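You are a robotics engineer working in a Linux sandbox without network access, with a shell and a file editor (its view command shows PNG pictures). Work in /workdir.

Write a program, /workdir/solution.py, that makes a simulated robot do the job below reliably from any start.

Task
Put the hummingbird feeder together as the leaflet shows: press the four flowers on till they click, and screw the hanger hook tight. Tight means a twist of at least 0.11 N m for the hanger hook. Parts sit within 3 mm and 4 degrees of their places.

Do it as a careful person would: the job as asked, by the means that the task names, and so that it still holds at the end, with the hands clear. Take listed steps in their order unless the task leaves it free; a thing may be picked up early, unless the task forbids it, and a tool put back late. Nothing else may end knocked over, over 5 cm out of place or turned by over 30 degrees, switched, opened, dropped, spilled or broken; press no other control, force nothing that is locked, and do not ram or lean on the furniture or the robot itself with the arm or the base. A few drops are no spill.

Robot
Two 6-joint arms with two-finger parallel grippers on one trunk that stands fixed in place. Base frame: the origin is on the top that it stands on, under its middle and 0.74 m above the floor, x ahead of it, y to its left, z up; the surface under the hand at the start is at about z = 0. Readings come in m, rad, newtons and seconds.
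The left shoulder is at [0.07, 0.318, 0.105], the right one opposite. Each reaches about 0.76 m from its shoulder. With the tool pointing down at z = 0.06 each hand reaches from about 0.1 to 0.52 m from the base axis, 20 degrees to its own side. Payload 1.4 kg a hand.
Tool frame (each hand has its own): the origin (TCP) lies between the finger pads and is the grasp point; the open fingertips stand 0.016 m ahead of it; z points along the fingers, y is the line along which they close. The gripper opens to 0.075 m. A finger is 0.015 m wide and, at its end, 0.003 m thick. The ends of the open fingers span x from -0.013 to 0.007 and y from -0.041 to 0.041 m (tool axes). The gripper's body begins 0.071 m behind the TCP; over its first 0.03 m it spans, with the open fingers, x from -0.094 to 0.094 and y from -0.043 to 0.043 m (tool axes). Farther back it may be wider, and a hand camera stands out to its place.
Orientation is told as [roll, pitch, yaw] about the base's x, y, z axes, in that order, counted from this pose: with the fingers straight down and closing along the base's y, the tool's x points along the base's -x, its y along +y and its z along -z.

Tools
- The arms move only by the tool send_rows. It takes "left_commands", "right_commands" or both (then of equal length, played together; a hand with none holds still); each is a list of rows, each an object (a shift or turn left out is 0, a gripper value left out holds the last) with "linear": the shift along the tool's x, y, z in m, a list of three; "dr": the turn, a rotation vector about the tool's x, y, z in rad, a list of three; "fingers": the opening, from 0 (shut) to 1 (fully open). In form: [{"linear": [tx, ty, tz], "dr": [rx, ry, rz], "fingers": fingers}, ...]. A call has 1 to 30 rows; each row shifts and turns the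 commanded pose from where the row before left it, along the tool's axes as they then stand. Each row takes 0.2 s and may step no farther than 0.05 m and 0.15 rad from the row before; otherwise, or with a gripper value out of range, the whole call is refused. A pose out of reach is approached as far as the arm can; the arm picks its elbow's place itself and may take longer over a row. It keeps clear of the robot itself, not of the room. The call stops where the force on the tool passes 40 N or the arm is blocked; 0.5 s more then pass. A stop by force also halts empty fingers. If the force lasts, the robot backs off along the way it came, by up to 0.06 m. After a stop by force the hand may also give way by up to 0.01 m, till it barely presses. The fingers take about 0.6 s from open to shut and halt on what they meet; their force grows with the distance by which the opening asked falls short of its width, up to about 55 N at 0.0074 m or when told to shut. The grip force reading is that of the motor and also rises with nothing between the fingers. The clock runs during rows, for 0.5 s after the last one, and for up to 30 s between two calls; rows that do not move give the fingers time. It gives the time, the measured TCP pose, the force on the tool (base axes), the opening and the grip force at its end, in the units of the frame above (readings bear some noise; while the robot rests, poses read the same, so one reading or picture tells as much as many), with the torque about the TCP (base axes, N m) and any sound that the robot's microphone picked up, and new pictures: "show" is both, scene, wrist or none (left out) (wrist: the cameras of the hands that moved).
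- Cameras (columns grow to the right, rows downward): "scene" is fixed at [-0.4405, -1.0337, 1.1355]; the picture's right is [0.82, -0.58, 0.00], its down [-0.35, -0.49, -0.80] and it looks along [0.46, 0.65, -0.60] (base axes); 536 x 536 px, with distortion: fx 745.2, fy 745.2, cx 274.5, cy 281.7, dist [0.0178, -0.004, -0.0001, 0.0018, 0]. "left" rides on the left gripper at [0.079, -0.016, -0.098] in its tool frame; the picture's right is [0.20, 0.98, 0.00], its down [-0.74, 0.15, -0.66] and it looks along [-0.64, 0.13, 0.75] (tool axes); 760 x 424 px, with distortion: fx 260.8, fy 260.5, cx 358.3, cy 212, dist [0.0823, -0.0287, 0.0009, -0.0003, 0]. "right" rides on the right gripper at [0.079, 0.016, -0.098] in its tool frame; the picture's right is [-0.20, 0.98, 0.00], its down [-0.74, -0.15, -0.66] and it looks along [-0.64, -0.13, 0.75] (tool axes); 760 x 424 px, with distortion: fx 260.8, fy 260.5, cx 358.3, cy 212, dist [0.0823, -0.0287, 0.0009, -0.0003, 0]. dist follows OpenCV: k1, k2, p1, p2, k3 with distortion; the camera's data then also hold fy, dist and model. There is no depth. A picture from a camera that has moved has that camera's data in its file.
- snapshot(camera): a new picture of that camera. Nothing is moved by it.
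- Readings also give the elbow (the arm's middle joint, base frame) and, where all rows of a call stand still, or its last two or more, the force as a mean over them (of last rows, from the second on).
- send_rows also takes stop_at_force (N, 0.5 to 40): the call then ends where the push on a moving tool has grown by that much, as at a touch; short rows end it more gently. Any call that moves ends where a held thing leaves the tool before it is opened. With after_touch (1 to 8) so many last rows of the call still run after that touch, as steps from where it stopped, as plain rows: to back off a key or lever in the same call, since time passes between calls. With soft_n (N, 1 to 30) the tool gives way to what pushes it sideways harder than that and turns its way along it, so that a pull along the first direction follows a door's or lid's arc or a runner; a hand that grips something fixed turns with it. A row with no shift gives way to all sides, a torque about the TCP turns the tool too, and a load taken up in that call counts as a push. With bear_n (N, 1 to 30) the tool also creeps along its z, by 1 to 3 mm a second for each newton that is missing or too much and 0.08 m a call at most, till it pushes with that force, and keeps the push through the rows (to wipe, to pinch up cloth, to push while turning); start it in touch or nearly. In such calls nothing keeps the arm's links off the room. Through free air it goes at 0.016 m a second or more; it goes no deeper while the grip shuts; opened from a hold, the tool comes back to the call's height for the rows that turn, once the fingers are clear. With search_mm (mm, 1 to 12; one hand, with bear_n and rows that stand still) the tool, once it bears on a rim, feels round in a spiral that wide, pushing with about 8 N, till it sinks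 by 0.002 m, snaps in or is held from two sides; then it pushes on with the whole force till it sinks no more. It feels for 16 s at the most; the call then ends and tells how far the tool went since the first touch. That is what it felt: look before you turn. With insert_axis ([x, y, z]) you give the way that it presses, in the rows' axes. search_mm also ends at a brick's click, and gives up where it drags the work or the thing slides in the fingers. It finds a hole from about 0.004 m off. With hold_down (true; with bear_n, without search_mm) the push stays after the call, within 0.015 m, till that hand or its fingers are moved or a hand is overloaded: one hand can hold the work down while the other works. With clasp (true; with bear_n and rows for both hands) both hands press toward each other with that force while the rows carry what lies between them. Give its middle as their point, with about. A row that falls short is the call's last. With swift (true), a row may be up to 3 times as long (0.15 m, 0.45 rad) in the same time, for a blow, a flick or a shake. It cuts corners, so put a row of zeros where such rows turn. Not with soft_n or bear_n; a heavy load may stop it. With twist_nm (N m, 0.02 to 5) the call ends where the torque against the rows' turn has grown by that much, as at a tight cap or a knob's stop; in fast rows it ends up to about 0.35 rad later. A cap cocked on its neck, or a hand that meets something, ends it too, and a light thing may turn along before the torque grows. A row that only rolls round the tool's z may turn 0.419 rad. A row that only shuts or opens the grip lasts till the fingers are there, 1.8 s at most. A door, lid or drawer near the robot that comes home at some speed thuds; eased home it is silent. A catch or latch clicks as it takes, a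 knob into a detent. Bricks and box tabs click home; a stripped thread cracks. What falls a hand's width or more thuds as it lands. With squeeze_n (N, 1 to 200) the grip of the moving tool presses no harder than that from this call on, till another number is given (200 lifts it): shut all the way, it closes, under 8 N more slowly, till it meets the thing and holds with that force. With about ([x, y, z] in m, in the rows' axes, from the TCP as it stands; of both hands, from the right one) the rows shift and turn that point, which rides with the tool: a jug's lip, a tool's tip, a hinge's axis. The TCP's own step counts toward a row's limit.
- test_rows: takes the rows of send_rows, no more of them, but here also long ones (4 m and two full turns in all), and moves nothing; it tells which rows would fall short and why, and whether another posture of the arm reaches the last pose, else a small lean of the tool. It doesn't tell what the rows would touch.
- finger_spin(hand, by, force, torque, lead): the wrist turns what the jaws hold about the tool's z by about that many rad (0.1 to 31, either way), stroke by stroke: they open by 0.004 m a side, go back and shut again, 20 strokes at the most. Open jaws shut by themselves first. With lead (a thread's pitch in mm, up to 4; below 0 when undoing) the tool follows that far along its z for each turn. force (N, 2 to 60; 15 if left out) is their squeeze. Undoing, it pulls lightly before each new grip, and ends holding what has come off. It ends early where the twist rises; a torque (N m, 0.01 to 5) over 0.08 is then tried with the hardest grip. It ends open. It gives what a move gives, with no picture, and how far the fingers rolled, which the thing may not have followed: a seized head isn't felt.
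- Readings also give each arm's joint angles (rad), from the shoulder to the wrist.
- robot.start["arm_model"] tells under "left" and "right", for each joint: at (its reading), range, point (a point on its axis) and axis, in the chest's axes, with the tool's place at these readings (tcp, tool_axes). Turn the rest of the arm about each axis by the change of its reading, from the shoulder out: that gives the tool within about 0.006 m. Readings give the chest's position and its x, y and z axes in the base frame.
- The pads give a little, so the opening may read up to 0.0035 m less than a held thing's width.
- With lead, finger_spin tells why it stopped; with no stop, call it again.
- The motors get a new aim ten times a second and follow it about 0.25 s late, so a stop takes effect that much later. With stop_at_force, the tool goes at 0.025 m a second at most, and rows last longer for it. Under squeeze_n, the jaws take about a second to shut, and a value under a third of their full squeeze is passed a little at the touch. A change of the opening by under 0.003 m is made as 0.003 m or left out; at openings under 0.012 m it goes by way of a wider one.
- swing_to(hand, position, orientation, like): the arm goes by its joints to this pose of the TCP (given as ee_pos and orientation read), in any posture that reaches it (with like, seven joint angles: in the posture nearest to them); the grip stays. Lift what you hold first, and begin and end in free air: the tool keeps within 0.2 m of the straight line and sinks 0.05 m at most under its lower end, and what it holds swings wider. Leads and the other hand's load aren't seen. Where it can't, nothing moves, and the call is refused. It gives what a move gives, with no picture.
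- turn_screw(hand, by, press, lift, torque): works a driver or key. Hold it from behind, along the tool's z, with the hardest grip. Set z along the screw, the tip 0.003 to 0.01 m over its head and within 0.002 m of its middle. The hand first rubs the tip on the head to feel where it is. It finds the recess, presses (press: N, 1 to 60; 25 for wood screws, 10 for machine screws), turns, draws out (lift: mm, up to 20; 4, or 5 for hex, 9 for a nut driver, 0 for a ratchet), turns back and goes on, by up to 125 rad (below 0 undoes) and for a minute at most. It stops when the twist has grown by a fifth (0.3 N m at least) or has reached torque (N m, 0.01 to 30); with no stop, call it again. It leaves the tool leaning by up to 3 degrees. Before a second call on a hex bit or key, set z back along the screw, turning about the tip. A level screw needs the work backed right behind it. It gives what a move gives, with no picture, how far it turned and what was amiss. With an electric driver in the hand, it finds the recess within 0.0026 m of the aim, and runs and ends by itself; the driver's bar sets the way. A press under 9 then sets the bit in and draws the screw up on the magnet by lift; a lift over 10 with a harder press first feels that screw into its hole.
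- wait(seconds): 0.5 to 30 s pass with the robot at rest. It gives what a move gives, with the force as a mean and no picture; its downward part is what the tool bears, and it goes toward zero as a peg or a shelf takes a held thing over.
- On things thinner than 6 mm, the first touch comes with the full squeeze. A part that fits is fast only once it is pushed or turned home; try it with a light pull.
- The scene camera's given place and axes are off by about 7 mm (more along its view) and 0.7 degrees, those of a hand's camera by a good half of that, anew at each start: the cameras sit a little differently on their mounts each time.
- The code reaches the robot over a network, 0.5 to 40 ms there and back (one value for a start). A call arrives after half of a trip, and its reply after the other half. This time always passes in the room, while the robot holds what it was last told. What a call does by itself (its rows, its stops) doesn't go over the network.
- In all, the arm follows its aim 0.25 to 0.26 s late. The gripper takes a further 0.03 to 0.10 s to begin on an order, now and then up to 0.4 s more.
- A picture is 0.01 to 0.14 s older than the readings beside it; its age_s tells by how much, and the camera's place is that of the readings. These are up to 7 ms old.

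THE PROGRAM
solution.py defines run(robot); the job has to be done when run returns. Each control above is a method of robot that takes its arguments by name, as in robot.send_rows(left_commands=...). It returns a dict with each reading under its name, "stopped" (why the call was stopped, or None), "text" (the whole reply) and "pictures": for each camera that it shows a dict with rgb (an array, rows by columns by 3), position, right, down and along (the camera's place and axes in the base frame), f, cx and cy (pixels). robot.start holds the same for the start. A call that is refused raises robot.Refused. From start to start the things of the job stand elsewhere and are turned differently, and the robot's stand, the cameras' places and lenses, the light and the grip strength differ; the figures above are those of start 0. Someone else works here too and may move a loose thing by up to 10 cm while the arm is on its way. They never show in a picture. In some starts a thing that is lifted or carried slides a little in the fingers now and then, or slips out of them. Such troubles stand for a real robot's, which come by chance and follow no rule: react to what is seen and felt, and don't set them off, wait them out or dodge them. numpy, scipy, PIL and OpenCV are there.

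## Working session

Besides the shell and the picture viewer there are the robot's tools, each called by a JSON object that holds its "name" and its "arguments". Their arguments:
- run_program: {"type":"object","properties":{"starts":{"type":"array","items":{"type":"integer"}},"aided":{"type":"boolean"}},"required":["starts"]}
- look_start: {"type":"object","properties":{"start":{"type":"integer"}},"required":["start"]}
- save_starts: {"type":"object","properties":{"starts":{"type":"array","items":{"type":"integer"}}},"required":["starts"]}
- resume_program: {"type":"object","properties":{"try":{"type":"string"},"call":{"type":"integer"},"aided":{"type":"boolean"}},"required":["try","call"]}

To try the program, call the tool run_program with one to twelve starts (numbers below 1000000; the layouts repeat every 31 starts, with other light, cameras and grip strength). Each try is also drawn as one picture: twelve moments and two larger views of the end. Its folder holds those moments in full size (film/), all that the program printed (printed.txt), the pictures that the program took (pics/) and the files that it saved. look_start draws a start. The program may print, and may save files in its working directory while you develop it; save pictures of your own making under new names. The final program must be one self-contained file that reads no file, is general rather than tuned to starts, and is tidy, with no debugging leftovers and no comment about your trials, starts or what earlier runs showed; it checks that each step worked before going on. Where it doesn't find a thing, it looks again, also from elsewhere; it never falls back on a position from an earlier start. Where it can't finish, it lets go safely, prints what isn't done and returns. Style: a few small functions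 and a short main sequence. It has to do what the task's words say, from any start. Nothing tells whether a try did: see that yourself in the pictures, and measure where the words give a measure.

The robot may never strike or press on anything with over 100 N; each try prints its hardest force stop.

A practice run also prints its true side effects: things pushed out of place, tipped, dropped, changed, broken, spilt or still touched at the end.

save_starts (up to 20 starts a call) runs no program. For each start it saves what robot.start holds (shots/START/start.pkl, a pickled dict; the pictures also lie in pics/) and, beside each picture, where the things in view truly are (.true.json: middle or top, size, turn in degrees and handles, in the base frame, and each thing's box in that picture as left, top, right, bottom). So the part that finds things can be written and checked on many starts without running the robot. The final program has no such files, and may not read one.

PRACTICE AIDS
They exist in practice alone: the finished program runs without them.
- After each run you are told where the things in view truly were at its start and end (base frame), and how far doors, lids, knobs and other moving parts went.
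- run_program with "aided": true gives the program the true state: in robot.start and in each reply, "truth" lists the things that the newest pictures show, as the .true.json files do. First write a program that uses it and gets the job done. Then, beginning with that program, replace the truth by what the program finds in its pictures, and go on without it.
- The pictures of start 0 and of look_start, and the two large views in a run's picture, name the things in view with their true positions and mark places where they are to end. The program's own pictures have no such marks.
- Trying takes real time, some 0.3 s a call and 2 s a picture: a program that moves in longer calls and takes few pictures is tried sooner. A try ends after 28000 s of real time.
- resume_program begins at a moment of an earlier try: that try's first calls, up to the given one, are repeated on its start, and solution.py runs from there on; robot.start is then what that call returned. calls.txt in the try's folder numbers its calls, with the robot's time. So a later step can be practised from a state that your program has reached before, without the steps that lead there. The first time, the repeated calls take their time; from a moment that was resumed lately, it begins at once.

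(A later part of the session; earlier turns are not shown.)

```bash
cd /workdir && ls && wc -l src/*.py && cat src/a_geo.py src/b_shape.py
```

```text
dev
pics
runs
shots
solution.py
src
start0
   63 src/a_geo.py
  111 src/b_shape.py
  156 src/c_view.py
  243 src/d_arm.py
  202 src/e_scene.py
  269 src/f_bench.py
  259 src/g_task.py
  123 src/h_screw.py
 1426 total
from dataclasses import dataclass, replace
from functools import cached_property, lru_cache

import cv2
import numpy as np
from scipy.linalg import block_diag
from scipy.spatial.transform import Rotation

norm, inv, rad = np.linalg.norm, np.linalg.inv, np.radians
UP = np.array([0., 0., 1.])
DOWN = np.diag([-1., 1., -1.])


# ---------------------------------------------------------------- poses (4 x 4 matrices)

def rot(vector):
    return cv2.Rodrigues(np.array(vector, float))[0]


def rotvec(matrix):
    return Rotation.from_matrix(matrix).as_rotvec()


def pose(place=(0, 0, 0), axes=np.eye(3)):
    result = np.eye(4)
    result[:3, :3], result[:3, 3] = axes, place
    return result


def moved(start, step):
    """The pose shifted by step[:3] and turned about its own origin by step[3:]."""
    return pose(start[:3, 3] + step[:3], rot(step[3:]) @ start[:3, :3])


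def gap(start, end):
    """The step that takes one pose to the other."""
    return np.r_[end[:3, 3] - start[:3, 3], rotvec(end[:3, :3] @ start[:3, :3].T)]


def raised(start, height):
    return pose(height * UP) @ start


def spun(angle):
    return pose(axes=rot(angle * UP))


def apply(frame, points):
    return points @ frame[:3, :3].T + frame[:3, 3]


def heading(angle):
    return np.array([np.cos(angle), np.sin(angle), 0])


def bearing(vector):
    return np.arctan2(vector[1], vector[0])


def wrap(angle, period=2 * np.pi):
    return (angle + period / 2) % period - period / 2


# ---------------------------------------------------------------- shapes (given in mm, as convex pieces)

def lathe(*profile, at=(0, 0), corners=32):
    turns = np.arange(corners) * 2 * np.pi / corners
    return np.concatenate([np.c_[at[0] + r * np.cos(turns), at[1] + r * np.sin(turns), np.full(corners, z)]
                           for r, z in profile]) / 1000


def band(inner, outer, low, high):
    cuts = lathe((inner, low), (outer, low), (inner, high), (outer, high), corners=64).reshape(4, -1, 3)
    return [np.r_[cuts[:, k - 1], cuts[:, k]] for k in range(64)]


def box(xs, ys, zs):
    return np.array([[x, y, z] for x in xs for y in ys for z in zs]) / 1000


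def around(piece, count):
    return [piece @ rot(2 * np.pi * k / count * UP).T for k in range(count)]


def wire(radius, path):
    ball = lathe((.7 * radius, -.7 * radius), (radius, 0), (.7 * radius, .7 * radius), corners=8)
    return [np.r_[ball + a, ball + b] for a, b in zip(path, path[1:])]


def lifted(pieces, height):
    return [piece + height * UP for piece in pieces]


def jaws(opening):
    """Both fingers, from cuts along the tool's z: front edge, outer face, back edge, inner face."""
    cuts = [np.array([[front, 0, z], [front, outer, z], [back, inner, z]]) / 1000 + [0, opening / 2, 0]
            for z, front, outer, back, inner in FINGER]
    return [np.r_[a, b] * [1, side, 1] for a, b in zip(cuts, cuts[1:]) for side in (1, -1)]


def hand(opening):
    """Points all over the hand: fingers, palm, camera and wrist."""
    blocks = [box(np.linspace(-94, 7, 6), np.linspace(-75, 75, 7), (-71, -95)),
              box((50, 80, 105), (-38, 0, 38), (-85, -115)), box((-85, -44, 0), (-40, 0, 40), (-130, -180))]
    return np.concatenate(jaws(opening) + blocks)


@dataclass(eq=False)
class Shape:
    name: str
    layers: list            # (colour or None, pieces); each layer hides those after it
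    holes: list = ()        # rims of dark holes
    turns: tuple = (0,)     # turns about its axis, in degrees, from which a fit is started
    radius: float = 0
    vague: float = .003     # the share by which its size may seem to differ
    sign: tuple = ()        # to search by: colour, its contrast, inner and outer radius, heights
    grip: tuple = ()        # height of the fingertips, width, and gap of the open fingers
    seat: tuple = ()        # its height on the feeder, and the height at which it may first touch

    @property
    def pieces(self):
        return [piece for _, pieces in self.layers for piece in pieces]


FINGER = [(16, 6.4, 2.5, -5.4, .1), (12, 6.3, 3.5, -9, 0), (2, 6.3, 5.2, -18.1, .15), (-11, 6.5, 7.4, -29.8, .9),
          (-25, 6.6, 13, -42.5, 1.7), (-40, 6.6, 19.3, -56.1, 2.7), (-71, 6.6, 32, -84, 4.6)]
PALM = box((7, -90), (-80, 80), (-45, -90))
LEDGE, RIM, BRIM, FLAT, HUB, PEG, TIP, CROWN = .018, .04, .0353, .0109, .0285, .0182, .096, .117
BANDS = band(93, 98, 0, 10.5) + band(68.2, 72, 0, 10.3)
LID = [lathe((72, 0), (72, 8.7), (69.5, 10.9), corners=64), lathe((16, 10), (16, 27.5), (15, 28.5))]
LID += around(lathe((5, 10), (5, 18.2), at=(47.6, 0), corners=12), 4)
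PORTS = around(lathe((1.75, 18.2), at=(47.6, 0), corners=12), 4)
ROD = [lathe((4.7, 2.3), (4.7, 88.7)), lathe((2.8, 85), (2.8, 95), (2, 96))]
LOOP = [(.0133 * np.cos(a), 0, .1018 + .0133 * np.sin(a)) for a in np.linspace(-.8, 3.73, 10)]

DISH = Shape('nectar dish', [('yellow', ROD),
                             ('pale', [lathe((62, 0), (67, 15), corners=64),
                                       lathe((72.5, 14.4), (72.5, 18), corners=64),
                                       lathe((67.3, 18), (67.3, 40), corners=64)])],
             radius=.0725, sign=('yellow', .2, 0, .005, (.02, .045, .07)), grip=(.065, .0095, .04))
RING = Shape('perch ring', [('red', BANDS + around(box((70, 94), (-3, 3), (2.4, 8.3)), 8))], turns=range(0, 45, 9),
             radius=.098, sign=('red', .33, .068, .098, (.006,)), grip=(.002, .0045, .021), seat=(LEDGE, RIM))
COVER = Shape('feeder cover', [('red', LID)], [lathe((5.7, 28.5), corners=12)] + PORTS, turns=range(0, 90, 10),
              radius=.072, sign=('red', .33, 0, .072, (.008,)), grip=(.0135, .0325, .052), seat=(BRIM, TIP))
FLOWER = Shape('feeder flower', [('yellow', [lathe((8.85, 0), (8.85, 12))]
                                  + around(lathe((6.55, 14.8), (6.55, 15.8), at=(9.4, 0)), 5))],
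               [lathe((1.7, 11.5), corners=12)], turns=range(0, 72, 18),
               radius=.015, vague=.008, sign=('yellow', .33, 0, .015, (.012,)), grip=(.004, .028, .05),
               seat=(BRIM + FLAT, BRIM + PEG))
MOAT = Shape('ant moat', [('green', [lathe((24.6, 0), (25.5, 23), corners=48), lathe((9.5, 20), (9.5, 25.5))])],
             [lathe((5.7, 25.5), corners=12)],
             radius=.0255, vague=.015, sign=('green', .33, 0, .026, (.013,)), grip=(.007, .05, .075), seat=(BRIM + HUB, TIP))
HOOK = Shape('hanger hook', [('yellow', [lathe((7.8, 0), (7.8, 15)), lathe((8, 11.5), (12.4, 13), (12.4, 26), (2, 30.5))]
                              + wire(1.75, [(0, 0, .025), (0, 0, .0845)] + LOOP))], turns=range(0, 360, 30),
             radius=.07, sign=('yellow', .2, 0, .013, (.014,)), grip=(.003, .003, .024), seat=(TIP - .002, TIP))
STANDING = replace(HOOK, radius=.016, sign=('yellow', .2, 0, .012, (.012, .024)), grip=(.079, .003, .045))


def assembly(fitted):
    """The feeder's shape with these parts on the dish; fitted holds each one's shape and pose on it."""
    def placed(kind):
        return [apply(seat, piece) for shape, seat in fitted if shape is kind for piece in shape.pieces]

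    covered = bool(placed(COVER))
    floor = max([0] + [piece[:, 2].max() for piece in placed(COVER) + placed(MOAT)])
    flowers = [seat[:2, 3] for shape, seat in fitted if shape is FLOWER]
    ports = [port for port in PORTS if covered and all(norm(port[0, :2] - at) > .02 for at in flowers)]
    rod = [np.maximum(piece, (-1, -1, floor)) for piece in ROD if piece[:, 2].max() > floor]
    layers = [(None, placed(STANDING)[2:]), ('yellow', placed(STANDING)[:2] or rod), ('green', placed(MOAT)),
              ('yellow', placed(FLOWER)), ('red', placed(COVER) + placed(RING))]
    return Shape('feeder', [layer for layer in layers if layer[1]], lifted(ports, BRIM), radius=RING.radius,
                 turns=range(0, 360, 10), sign=('red', .3, 0 if covered else .068, .098, (.028,)), grip=DISH.grip)
```

```bash
cd /workdir && cat src/c_view.py src/d_arm.py
```

```text
# ---------------------------------------------------------------- pictures

SWELL = .5      # pixels by which blur may move an outline


@dataclass
class Fit:
    frame: np.ndarray           # the pose in the camera's frame
    share: float                # how much of the outline lies on edges
    information: np.ndarray     # what the picture alone tells of the pose
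    pull: np.ndarray            # how hard it pulls the pose away from the guess


def sample(image, pixels):
    """Values at pixel places given as rows x columns x 2; NaN outside the picture."""
    return cv2.remap(image, pixels.astype(np.float32), None, cv2.INTER_LINEAR,
                     borderMode=cv2.BORDER_CONSTANT, borderValue=(np.nan,) * 4)


def grown(mask, pixels):
    return cv2.dilate(mask, np.ones((2 * pixels + 1,) * 2, np.uint8))


class Picture:
    """A hand camera's picture, to which shapes can be fitted."""

    def __init__(self, data):
        self.data, self.lens = data, data['dist']
        self.focus, self.centre = np.array([data['f'], data['fy']]), np.array([data['cx'], data['cy']])

    @property
    @lru_cache(2)
    def maps(self):
        """The smoothed picture, and how much each pixel has of each part's colour."""
        rgb = cv2.GaussianBlur(self.data['rgb'].astype(np.float32), (0, 0), .7)
        log = np.log(cv2.GaussianBlur(rgb, (0, 0), .7) + 12)
        red, blue = log[..., 0] - log[..., 1], log[..., 2] - log[..., 1]
        return dict(rgb=rgb, red=np.minimum(red + .8 * blue, .45), green=np.minimum(-2 * red, .2),
                    yellow=np.minimum(-blue, .8), pale=np.minimum(2 * (blue - red), 0), dark=-log[..., 0])

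    def project(self, points):
        """Pixels of points given in the camera's frame."""
        flat = points[..., :2] / np.maximum(points[..., 2:], 1e-3)
        x, y = flat[..., 0], flat[..., 1]
        r2 = np.minimum(x * x + y * y, 3)
        k1, k2, p1, p2 = self.lens[:4]
        skew = np.stack([2 * p1 * x * y + p2 * (r2 + 2 * x * x), p1 * (r2 + 2 * y * y) + 2 * p2 * x * y], -1)
        return (flat * (1 + k1 * r2 + k2 * r2 * r2)[..., None] + skew) * self.focus + self.centre

    def paint(self, pieces, frame):
        """The mask of convex pieces that stand at a pose in the camera's frame, and their edges."""
        mask, edges, first = np.zeros(self.data['rgb'].shape[:2], np.uint8), [np.zeros((0, 2), int)], 0
        points = apply(frame, np.concatenate(pieces))
        pixels = self.project(points).astype(np.float32)
        for piece in pieces:
            ahead = first + np.flatnonzero(points[first:first + len(piece), 2] > .01)
            first += len(piece)
            if len(ahead) > 2:
                hull = ahead[cv2.convexHull(pixels[ahead], returnPoints=False)[:, 0]]
                cv2.fillConvexPoly(mask, np.round(pixels[hull] * 16).astype(np.int32), 1, 8, 4)
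                edges.append(np.array([hull, hull[np.arange(1 - len(hull), 1)]]).T)
        return mask.astype(np.float32), np.concatenate(edges), pixels

    def outline(self, pieces, frame, hidden):
        """Points along the visible outline of the pieces, their pixels and outward normals, and the mask."""
        mask, edges, pixels = self.paint(pieces, frame)
        along = pixels[edges[:, 1]] - pixels[edges[:, 0]]
        length = np.clip(norm(along, axis=1), 1e-6, 500)
        ends = np.r_[0, np.cumsum(length)]
        at = np.arange(1, ends[-1], 2 + ends[-1] / 5000)
        k = np.searchsorted(ends, at) - 1
        share = ((at - ends[k]) / length[k])[:, None]
        corners = np.concatenate(pieces)
        points = corners[edges[k, 0]] * (1 - share) + corners[edges[k, 1]] * share
        pixels, normals = self.project(apply(frame, points)), along[k, ::-1] * [1, -1] / length[k, None]
        if not len(k):
            return points, pixels, normals, mask
        outside = sample(mask + hidden, pixels[:, None] + np.array([[1.7], [3]]) * normals[:, None])
        seen = (outside < .5).all(1) & (sample(hidden, pixels[:, None])[:, 0] < .5)
        self.dev = edges[k][seen], share[seen]  # DEV
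        return points[seen], pixels[seen], normals[seen], mask

    def edges(self, colour, pixels, normals, reach):
        """How far along each normal the colour ends; NaN where it does not end within reach."""
        steps = np.arange(-reach - 1.5, reach + 1.6, .5)
        lines = pixels[:, None] + steps[:, None] * normals[:, None]
        beside = normals[:, None, ::-1] * [1, -1]
        level = sum(sample(self.maps[colour], lines + side * beside) for side in (-1, 0, 1)) / 3
        fall = np.maximum(np.nan_to_num(level[:, :-4] - level[:, 4:]), 0)
        found = fall.max(1) > .06
        fall = np.sqrt(fall) * np.exp(-(steps[2:-2] / max(reach, 4)) ** 2 / 3)
        if reach <= 2:
            rgb = np.nan_to_num(sum(sample(self.maps['rgb'], lines + side * beside) for side in (-1, 0, 1)))
            level = (rgb * (rgb[:, :1] - rgb[:, -1:])).sum(2)
            fall = fall * (level[:, :-4] - level[:, 4:])
        k = fall[:, 1:-1].argmax(1) + 1
        before, peak, after = (fall[np.arange(len(k)), k + i] for i in (-1, 0, 1))
        fine = np.clip((before - after) / np.minimum(before - 2 * peak + after, -1e-9), -2, 2) / 4
        return np.where(found, steps[2:-2][k] + fine, np.nan)

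    def spot(self, rim, reach):
        """The shift in pixels that brings a hole's rim onto a dark spot; NaN if there is none."""
        steps = np.linspace(-reach, reach, 21)
        shifts = np.stack(np.meshgrid(steps, steps), -1).reshape(-1, 1, 2)
        spokes = rim - rim.mean(0)
        margin = spokes * (.2 + 1 / norm(spokes, axis=1, keepdims=True))
        inner, outer = (sample(self.maps['dark'], rim + shifts + side * margin) for side in (-1, 1))
        score = np.nan_to_num((inner - outer).mean(1) + (inner.min(1) - outer.max(1)))
        return shifts[score.argmax(), 0] if score.max() > .15 else np.full(2, np.nan)

    def match(self, shape, frame, hidden, reach):
        """How far the picture's features lie from a shape's, and how a step of its pose moves them.

        The slope's last two columns are for blur, which swells the outline, and for an error in size.
        """
        rows = [np.zeros((0, 9))]
        for hole in shape.holes:
            rim = self.project(apply(frame, hole))
            if (sample(hidden, rim[None]) < .5).all() and np.ptp(rim, axis=0).max() > 3:
                middle = [hole.mean(0)] * 2
                found = np.c_[middle, np.eye(2), self.spot(rim, reach), self.project(apply(frame, middle)), [0, 0]]
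                rows.append(np.tile(found, (8, 1)))
        for colour, pieces in shape.layers:
            points, pixels, normals, mask = self.outline(pieces, frame, hidden)
            hidden = hidden + grown(mask, 2)
            if colour and len(points):
                off = self.edges(colour, pixels, normals, reach)
                rows.append(np.c_[points, normals, off, pixels, np.ones(len(off))])
        rows = np.concatenate(rows)
        self.dev_rows = rows  # DEV
        arms = rows[:, :3] @ frame[:3, :3].T
        nudged = self.project((arms + frame[:3, 3])[:, None] + 1e-5 * np.eye(3))
        slope = ((nudged - rows[:, None, 6:8]) * rows[:, None, 3:5]).sum(2) / 1e-5
        return rows[:, 5], np.c_[slope, np.cross(arms, slope), rows[:, 8], (arms * slope).sum(1)]

    def fit(self, shape, guess, doubt, hidden, reaches, start=None):
        """Fit a shape's pose in the camera's frame; doubt is the covariance of the guess."""
        frame = guess if start is None else start
        prior = block_diag(inv(doubt), SWELL ** -2, shape.vague ** -2)
        for reach in reaches:
            off, slope = self.match(shape, frame, hidden, reach)
            total, found = len(off), np.isfinite(off)
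            if found.sum() < 12:
                return Fit(guess, 0, np.zeros((6, 6)), np.zeros(6))
            off, slope, step, drift = off[found], slope[found], np.zeros(8), np.r_[gap(guess, frame), 0, 0]
            for scale in reach * np.array([1, .6, .4, .3, .25, .25]):
                weight = 1 / (1 + ((off - slope @ step) / scale) ** 2) / (scale ** 2 * (2 + total / 40))
                told = slope.T @ (weight[:, None] * slope)
                step = np.linalg.solve(told + prior, slope.T @ (weight * off) - prior @ drift)
            frame = moved(frame, step[:6])
        self.dev_swell = step[6]  # DEV
        share = (np.abs(off - slope @ step) < 1).sum() / max(total, 25)
        told = told[:6, :6] - told[:6, 6:] @ inv((told + prior)[6:, 6:]) @ told[6:, :6]
        return Fit(frame, share, told, inv(doubt) @ gap(guess, frame))


# ---------------------------------------------------------------- the arms

JOINTS = [0, 1, 3, 4, 5, 6]                                     # the third listed joint is fixed
PLAY = np.array([[-.006, 0, -.023, -.024, -.019, -.015],        # how far friction holds a joint back, each way
                 [.006, 0, .016, .021, .019, .015]])
LOADED = np.outer([-.085, .07], [0, 1, 0, 0, 0, 0])             # and how much more for each metre of lever
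STIFFNESS = np.array([80, 80, 80, 10, 10, 10])                  # N m for each rad
BACKLASH = np.array([.004, .0013, .001, .0022, .0022, .003])    # between a motor and its link
SAG = np.array([0, .035, .02, .035, .025, 0])                   # rad for each metre of lever
ERRORS = np.repeat([.035, .002, .006, .0015, .004], [6, 3, 3, 3, 3])   # spread: joints, base, flange
MOUNTS = dict(left=pose((.0787, -.0162, -.0974), rot((-.5995, -.488, 1.3035))),
              right=pose((.0787, .0162, -.0974), rot((-.5149, -.6325, 1.6897))))
REST = np.array([-.3, -.6, 1.7, 1.35, 1.57, 0])


class Trouble(Exception):
    """A step did not work out as it should have."""


class Slip(Trouble):
    """What was between the fingers has left them."""


class Arm:
    """One arm, steered by its joint angles, with a model of how its tool differs from the readings."""

    def __init__(self, robot, hand):
        self.robot, self.hand, self.side = robot, hand, 1 if hand == 'left' else -1
        model, chest = robot.start['arm_model'][hand], np.array(robot.start['chest position'])
        self.zero, self.limits, axes, points = (
            np.array(model[key])[JOINTS] for key in ('at', 'range', 'axis', 'point'))
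        self.axes, self.points = axes / norm(axes, axis=1, keepdims=True), points + chest
        self.twists = np.zeros((6, 4, 4))
        self.twists[:, :3, :3] = np.cross(np.eye(3), self.axes[:, None])
        self.twists[:, :3, 3] = np.cross(self.points, self.axes)
        self.end = pose(model['tcp'] + chest, rot(rotvec(np.transpose(model['tool_axes']))))
        self.base = self.points[0] * [1, 1, 0]
        self.errors, self.bias, self.mount, self.aim = np.zeros(len(ERRORS)), 0 * PLAY, MOUNTS[hand], None
        self.load, self.held = None, None       # the part in the fingers, and its pose in the tool's frame
        self.camera, self.barred = Picture(robot.start['pictures'][hand]), np.full((1, 6), 9.)
        self.read(robot.start)

    def chain(self, joints):
        """The tool's pose as the motors tell it, and its Jacobian; for one posture or many."""
        angles = (joints - self.zero)[..., None, None]
        frames = np.eye(4) + np.sin(angles) * self.twists + (1 - np.cos(angles)) * (self.twists @ self.twists)
        for k in range(1, 6):
            frames[..., k, :, :] = frames[..., k - 1, :, :] @ frames[..., k, :, :]
        tool = frames[..., 5, :, :] @ self.end
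        axes, points = ((frames[..., :3, :3] @ x[..., None])[..., 0] for x in (self.axes, self.points))
        shifts = np.cross(axes, tool[..., None, :3, 3] - points - frames[..., :3, 3])
        return tool, np.concatenate([shifts, axes], -1).swapaxes(-1, -2)

    def model(self, joints, lead=0, change=0):
        """The tool's true pose, with the aim ahead of the joints by lead, and its Jacobian."""
        slope, errors = self.chain(joints)[1], self.errors + change
        bent = joints + errors[:6] - SAG * slope[..., 2, :] - BACKLASH * np.clip(lead / .008, -1, 1)
        return moved(np.eye(4), errors[6:12]) @ self.chain(bent)[0] @ moved(np.eye(4), errors[12:]), slope

    @staticmethod
    def invert(forward, goal, joints, count=6):
        """The joint angles for a pose, or for its place alone by the first three; NaN if there are none."""
        for _ in range(20):
            frame, slope = forward(joints)
            turn = np.cross(frame[..., :3, :3], goal[..., :3, :3], axis=-2).sum(-1) / 2
            miss = np.concatenate([goal[..., :3, 3] - frame[..., :3, 3], turn], -1)[..., :count, None]
            if abs(miss).max() < 2e-5:
                break
            slope = slope[..., :count, :] * (np.arange(6) < count)
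            across = slope.swapaxes(-1, -2)
            step = np.linalg.solve(across @ slope + 1e-6 * np.eye(6), across @ miss)[..., 0]
            joints = joints + step / np.maximum(1, 2 * abs(step).max(-1, keepdims=True))
        error = abs(frame - goal)[..., 0 if count == 6 else 3:].max((-1, -2))
        return np.where(error[..., None] < 1e-3, joints, np.nan)

    def reach(self, goals):
        """The joint angles that bring the tool to these poses; NaN where it is out of reach."""
        way = goals[..., :3, 3] - self.base
        guess = np.zeros(way.shape[:-1] + (6,)) + [0, .4, 1.4, 1.2, np.pi / 2, 0]
        guess[..., 0] = -self.side * np.arctan2(way[..., 1], way[..., 0])
        joints = self.invert(self.model, goals, guess)
        free = (self.margin(joints) > .04) & (norm(joints[..., None, :] - self.barred, axis=-1).min(-1) > .3)
        return np.where(free[..., None], joints, np.nan)

    def play(self, joints):
        return PLAY + self.bias + LOADED * max(abs(self.chain(joints)[1][2, 1]), .15)

    def margin(self, joints):
        return (np.ptp(self.limits, axis=1) / 2 - abs(joints - self.limits.mean(1))).min(-1)

    @property
    def tool(self):
        return self.model(self.joints, self.aim - self.joints)[0]

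    def read(self, reply):
        self.reply, self.opening = reply, reply[self.hand + '_grip_width']
        axes = Rotation.from_euler('xyz', reply[self.hand + '_orientation']).as_matrix() @ DOWN
        joints = np.array(reply[self.hand + '_joint angles'])[JOINTS]
        finer = self.invert(self.chain, pose(reply[self.hand + '_ee_pos'], axes), joints)
        self.joints = finer if abs(finer - joints).max() < .02 else joints
        if self.aim is None:
            self.aim = self.joints

    def relax(self):
        """Put the aim where the joints are, so that it is known again."""
        self.aim = self.joints
        self.read(self.robot.swing_to(hand=self.hand, position=self.reply[self.hand + '_ee_pos'],
                                      orientation=self.reply[self.hand + '_orientation']))

    def rows(self, postures):
        frames = self.chain(np.array(postures))[0]
        steps = [gap(np.eye(4), inv(a) @ b) for a, b in zip(frames, frames[1:])]
        return [dict(linear=step[:3].tolist(), dr=step[3:].tolist()) for step in steps]

    def allows(self, joints):
        """Whether the arm can take a posture without meeting the robot."""
        rows = self.rows(np.linspace(self.aim, joints, 8))
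        if '7 (row' in self.robot.test_rows(**{self.hand + '_commands': rows})['text']:
            print('   barred', joints.round(2))  # DEV
            self.barred = np.r_[self.barred, [joints]]
            return False
        return True

    def call(self, rows):
        """Play rows; returns all that the robot told on the way."""
        told = ''
        for first in range(0, len(rows), 30):
            self.read(self.robot.send_rows(**{self.hand + '_commands': rows[first:first + 30]}))
            told += self.reply['text']
            if self.reply['stopped'] or 'out of reach' in self.reply['text']:
                reason = self.reply['stopped'] or 'out of reach'
                print([line for line in self.reply['text'].split('\n') if 'out of' in line])  # DEV
                self.relax()
                raise (Slip if 'left the tool' in reason else Trouble)(f'the {self.hand} arm was stopped: {reason}')
        return told

    def send(self, aims, opening=None, rest=1):
        """Lead the joints through these aims."""
        rows = []
        for aim in np.clip(aims, self.limits[:, 0] + .002, self.limits[:, 1] - .002):
            for count in range(2, 200):
                steps = self.rows(np.linspace(self.aim, aim, count))
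                if all(norm(step['linear']) < .049 and norm(step['dr']) < .149 for step in steps):
                    break
            rows, self.aim = rows + steps, aim
        if opening is not None:
            rows[0]['fingers'] = min(1., opening / .075)
        return self.call(rows + [{}] * rest)

    def follow(self, path, pace=1., **options):
        """Ease the joints along a path, with the aim so far ahead as friction holds them back."""
        path = np.array([self.joints, *path])
        if np.isnan(path).any():
            raise Trouble(f'the {self.hand} arm cannot reach that far')
        steps = np.diff(path, axis=0)
        motion = (self.chain(path[1:])[1] @ steps[..., None])[..., 0]
        effort = np.max([norm(motion[:, :3], axis=1) / .04, norm(motion[:, 3:], axis=1) / .13,
                         abs(steps).max(1) / .13], 0)
        marks = np.r_[0, np.cumsum(effort + 1e-6)]
        shares = (1 - np.cos(np.linspace(0, np.pi, int(1.5 * marks[-1] / pace) + 3))) / 2
        path = np.transpose([np.interp(shares * marks[-1], marks, angles) for angles in path.T])
        lead, aims = self.aim - self.joints, []
        for last, joints in zip(path, path[1:]):
            lead = np.clip(lead + 12 * (joints - last), *self.play(joints))
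            aims.append(joints + lead)
        self.send(aims, **options)
        sliding = (lead == self.play(joints)) & ((self.joints - path[0]) * [[-1], [1]] > .005)
        self.bias = np.clip(self.bias + .4 * sliding * np.clip(joints - self.joints, -.01, .01), -.015, .015)

    def line(self, goal):
        """The joints' path for a straight way of the tool to a pose; it leans where the wrist is at its end."""
        def forward(joints):
            return self.model(joints, lead)

        start, path, lead = self.tool, [self.joints], self.aim - self.joints
        way = gap(start, goal)
        count = int(max(norm(way[:3]) / .02, norm(way[3:]) / .1)) + 1
        for share in np.arange(1, count + 1) / count:
            frame = moved(start, share * way)
            joints = self.invert(forward, frame, path[-1])
            if self.margin(joints) < .02:
                joints = self.invert(forward, frame, np.clip(joints, *(self.limits + [.02, -.02]).T), 3)
            path.append(joints)
            if np.isnan(joints).any():
                break
            lead = np.clip(lead + 12 * (joints - path[-2]), *self.play(joints))
        return path[1:]

    def move(self, goal, pace=.6, **options):
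        self.follow(self.line(goal), pace, **options)

    def travel(self, joints, height, **options):
        """Go to a posture by a way that keeps the tool this high, and near the arm's base if it is long."""
        def climb(posture):
            way = self.model(posture)[0][:3, 3] - self.base
            radius, top = np.hypot(*way[:2]), max(way[2], height)
            return [np.r_[radius, bearing(way), way[2], posture],
                    np.r_[radius - .3 * (top - way[2]) * (radius > .4), bearing(way), top, posture],
                    np.r_[np.clip(radius, .2, .34), bearing(way), top, posture]]

        corners = climb(self.joints) + climb(joints)[::-1]
        if abs(corners[0][1] - corners[-1][1]) < .45:
            del corners[2:4]
        stops = np.concatenate([np.linspace(a, b, 7)[1:] for a, b in zip(corners, corners[1:])])
        goals = np.array([pose(self.base + r * heading(angle) + z * UP) for r, angle, z in stops[:, :3]])
        path = stops[:, 3:]
        for _ in range(4):
            wrist = np.clip(stops[:, 4:7].sum(1) - path[:, 1:3].sum(1), -1.45, 1.45)
            path = self.invert(self.model, goals, np.c_[path[:, :3], wrist, path[:, 4:]], 3)
        self.follow([*path[self.margin(path) > .02], joints], **options)

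    def strain(self, joints, force, point=(0, 0, 0)):
        """The aim with which a point of the tool presses straight down by this force at a posture."""
        tool, slope = self.chain(joints)
        bend = -force * (slope[2] + np.cross(slope[3:].T, tool[:3, :3] @ point)[:, 2]) / STIFFNESS
        return joints + bend + .7 * np.clip(bend, *self.play(joints))

    def grip(self, opening):
        self.call([dict(fingers=min(1., opening / .075))])

    def cargo(self):
        """The pieces of the load, in the tool's frame."""
        return [apply(self.held, piece) for piece in self.load.shape.pieces] if self.load else []

    def screen(self, pieces=()):
        """The mask of what the hand and these pieces in it hide from its camera."""
        return grown(self.camera.paint([*jaws(self.opening), PALM, *pieces], inv(self.mount))[0], 3)

    def twist(self):
        """The torque of the wrist's motor, clockwise as seen from above."""
        wrench = np.r_[self.reply[self.hand + '_contact_force'], self.reply[self.hand + '_moment']]
        return self.side * wrench @ self.chain(self.joints)[1][:, 5]

    def picture(self):
        """A picture from the hand's camera, taken once the arm stands still."""
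        for _ in range(4):
            before = self.joints
            self.read(self.robot.wait(seconds=.5))
            if abs(self.joints - before).max() < .0015:
                break
        return self.robot.snapshot(camera=self.hand)['pictures'][self.hand]
```

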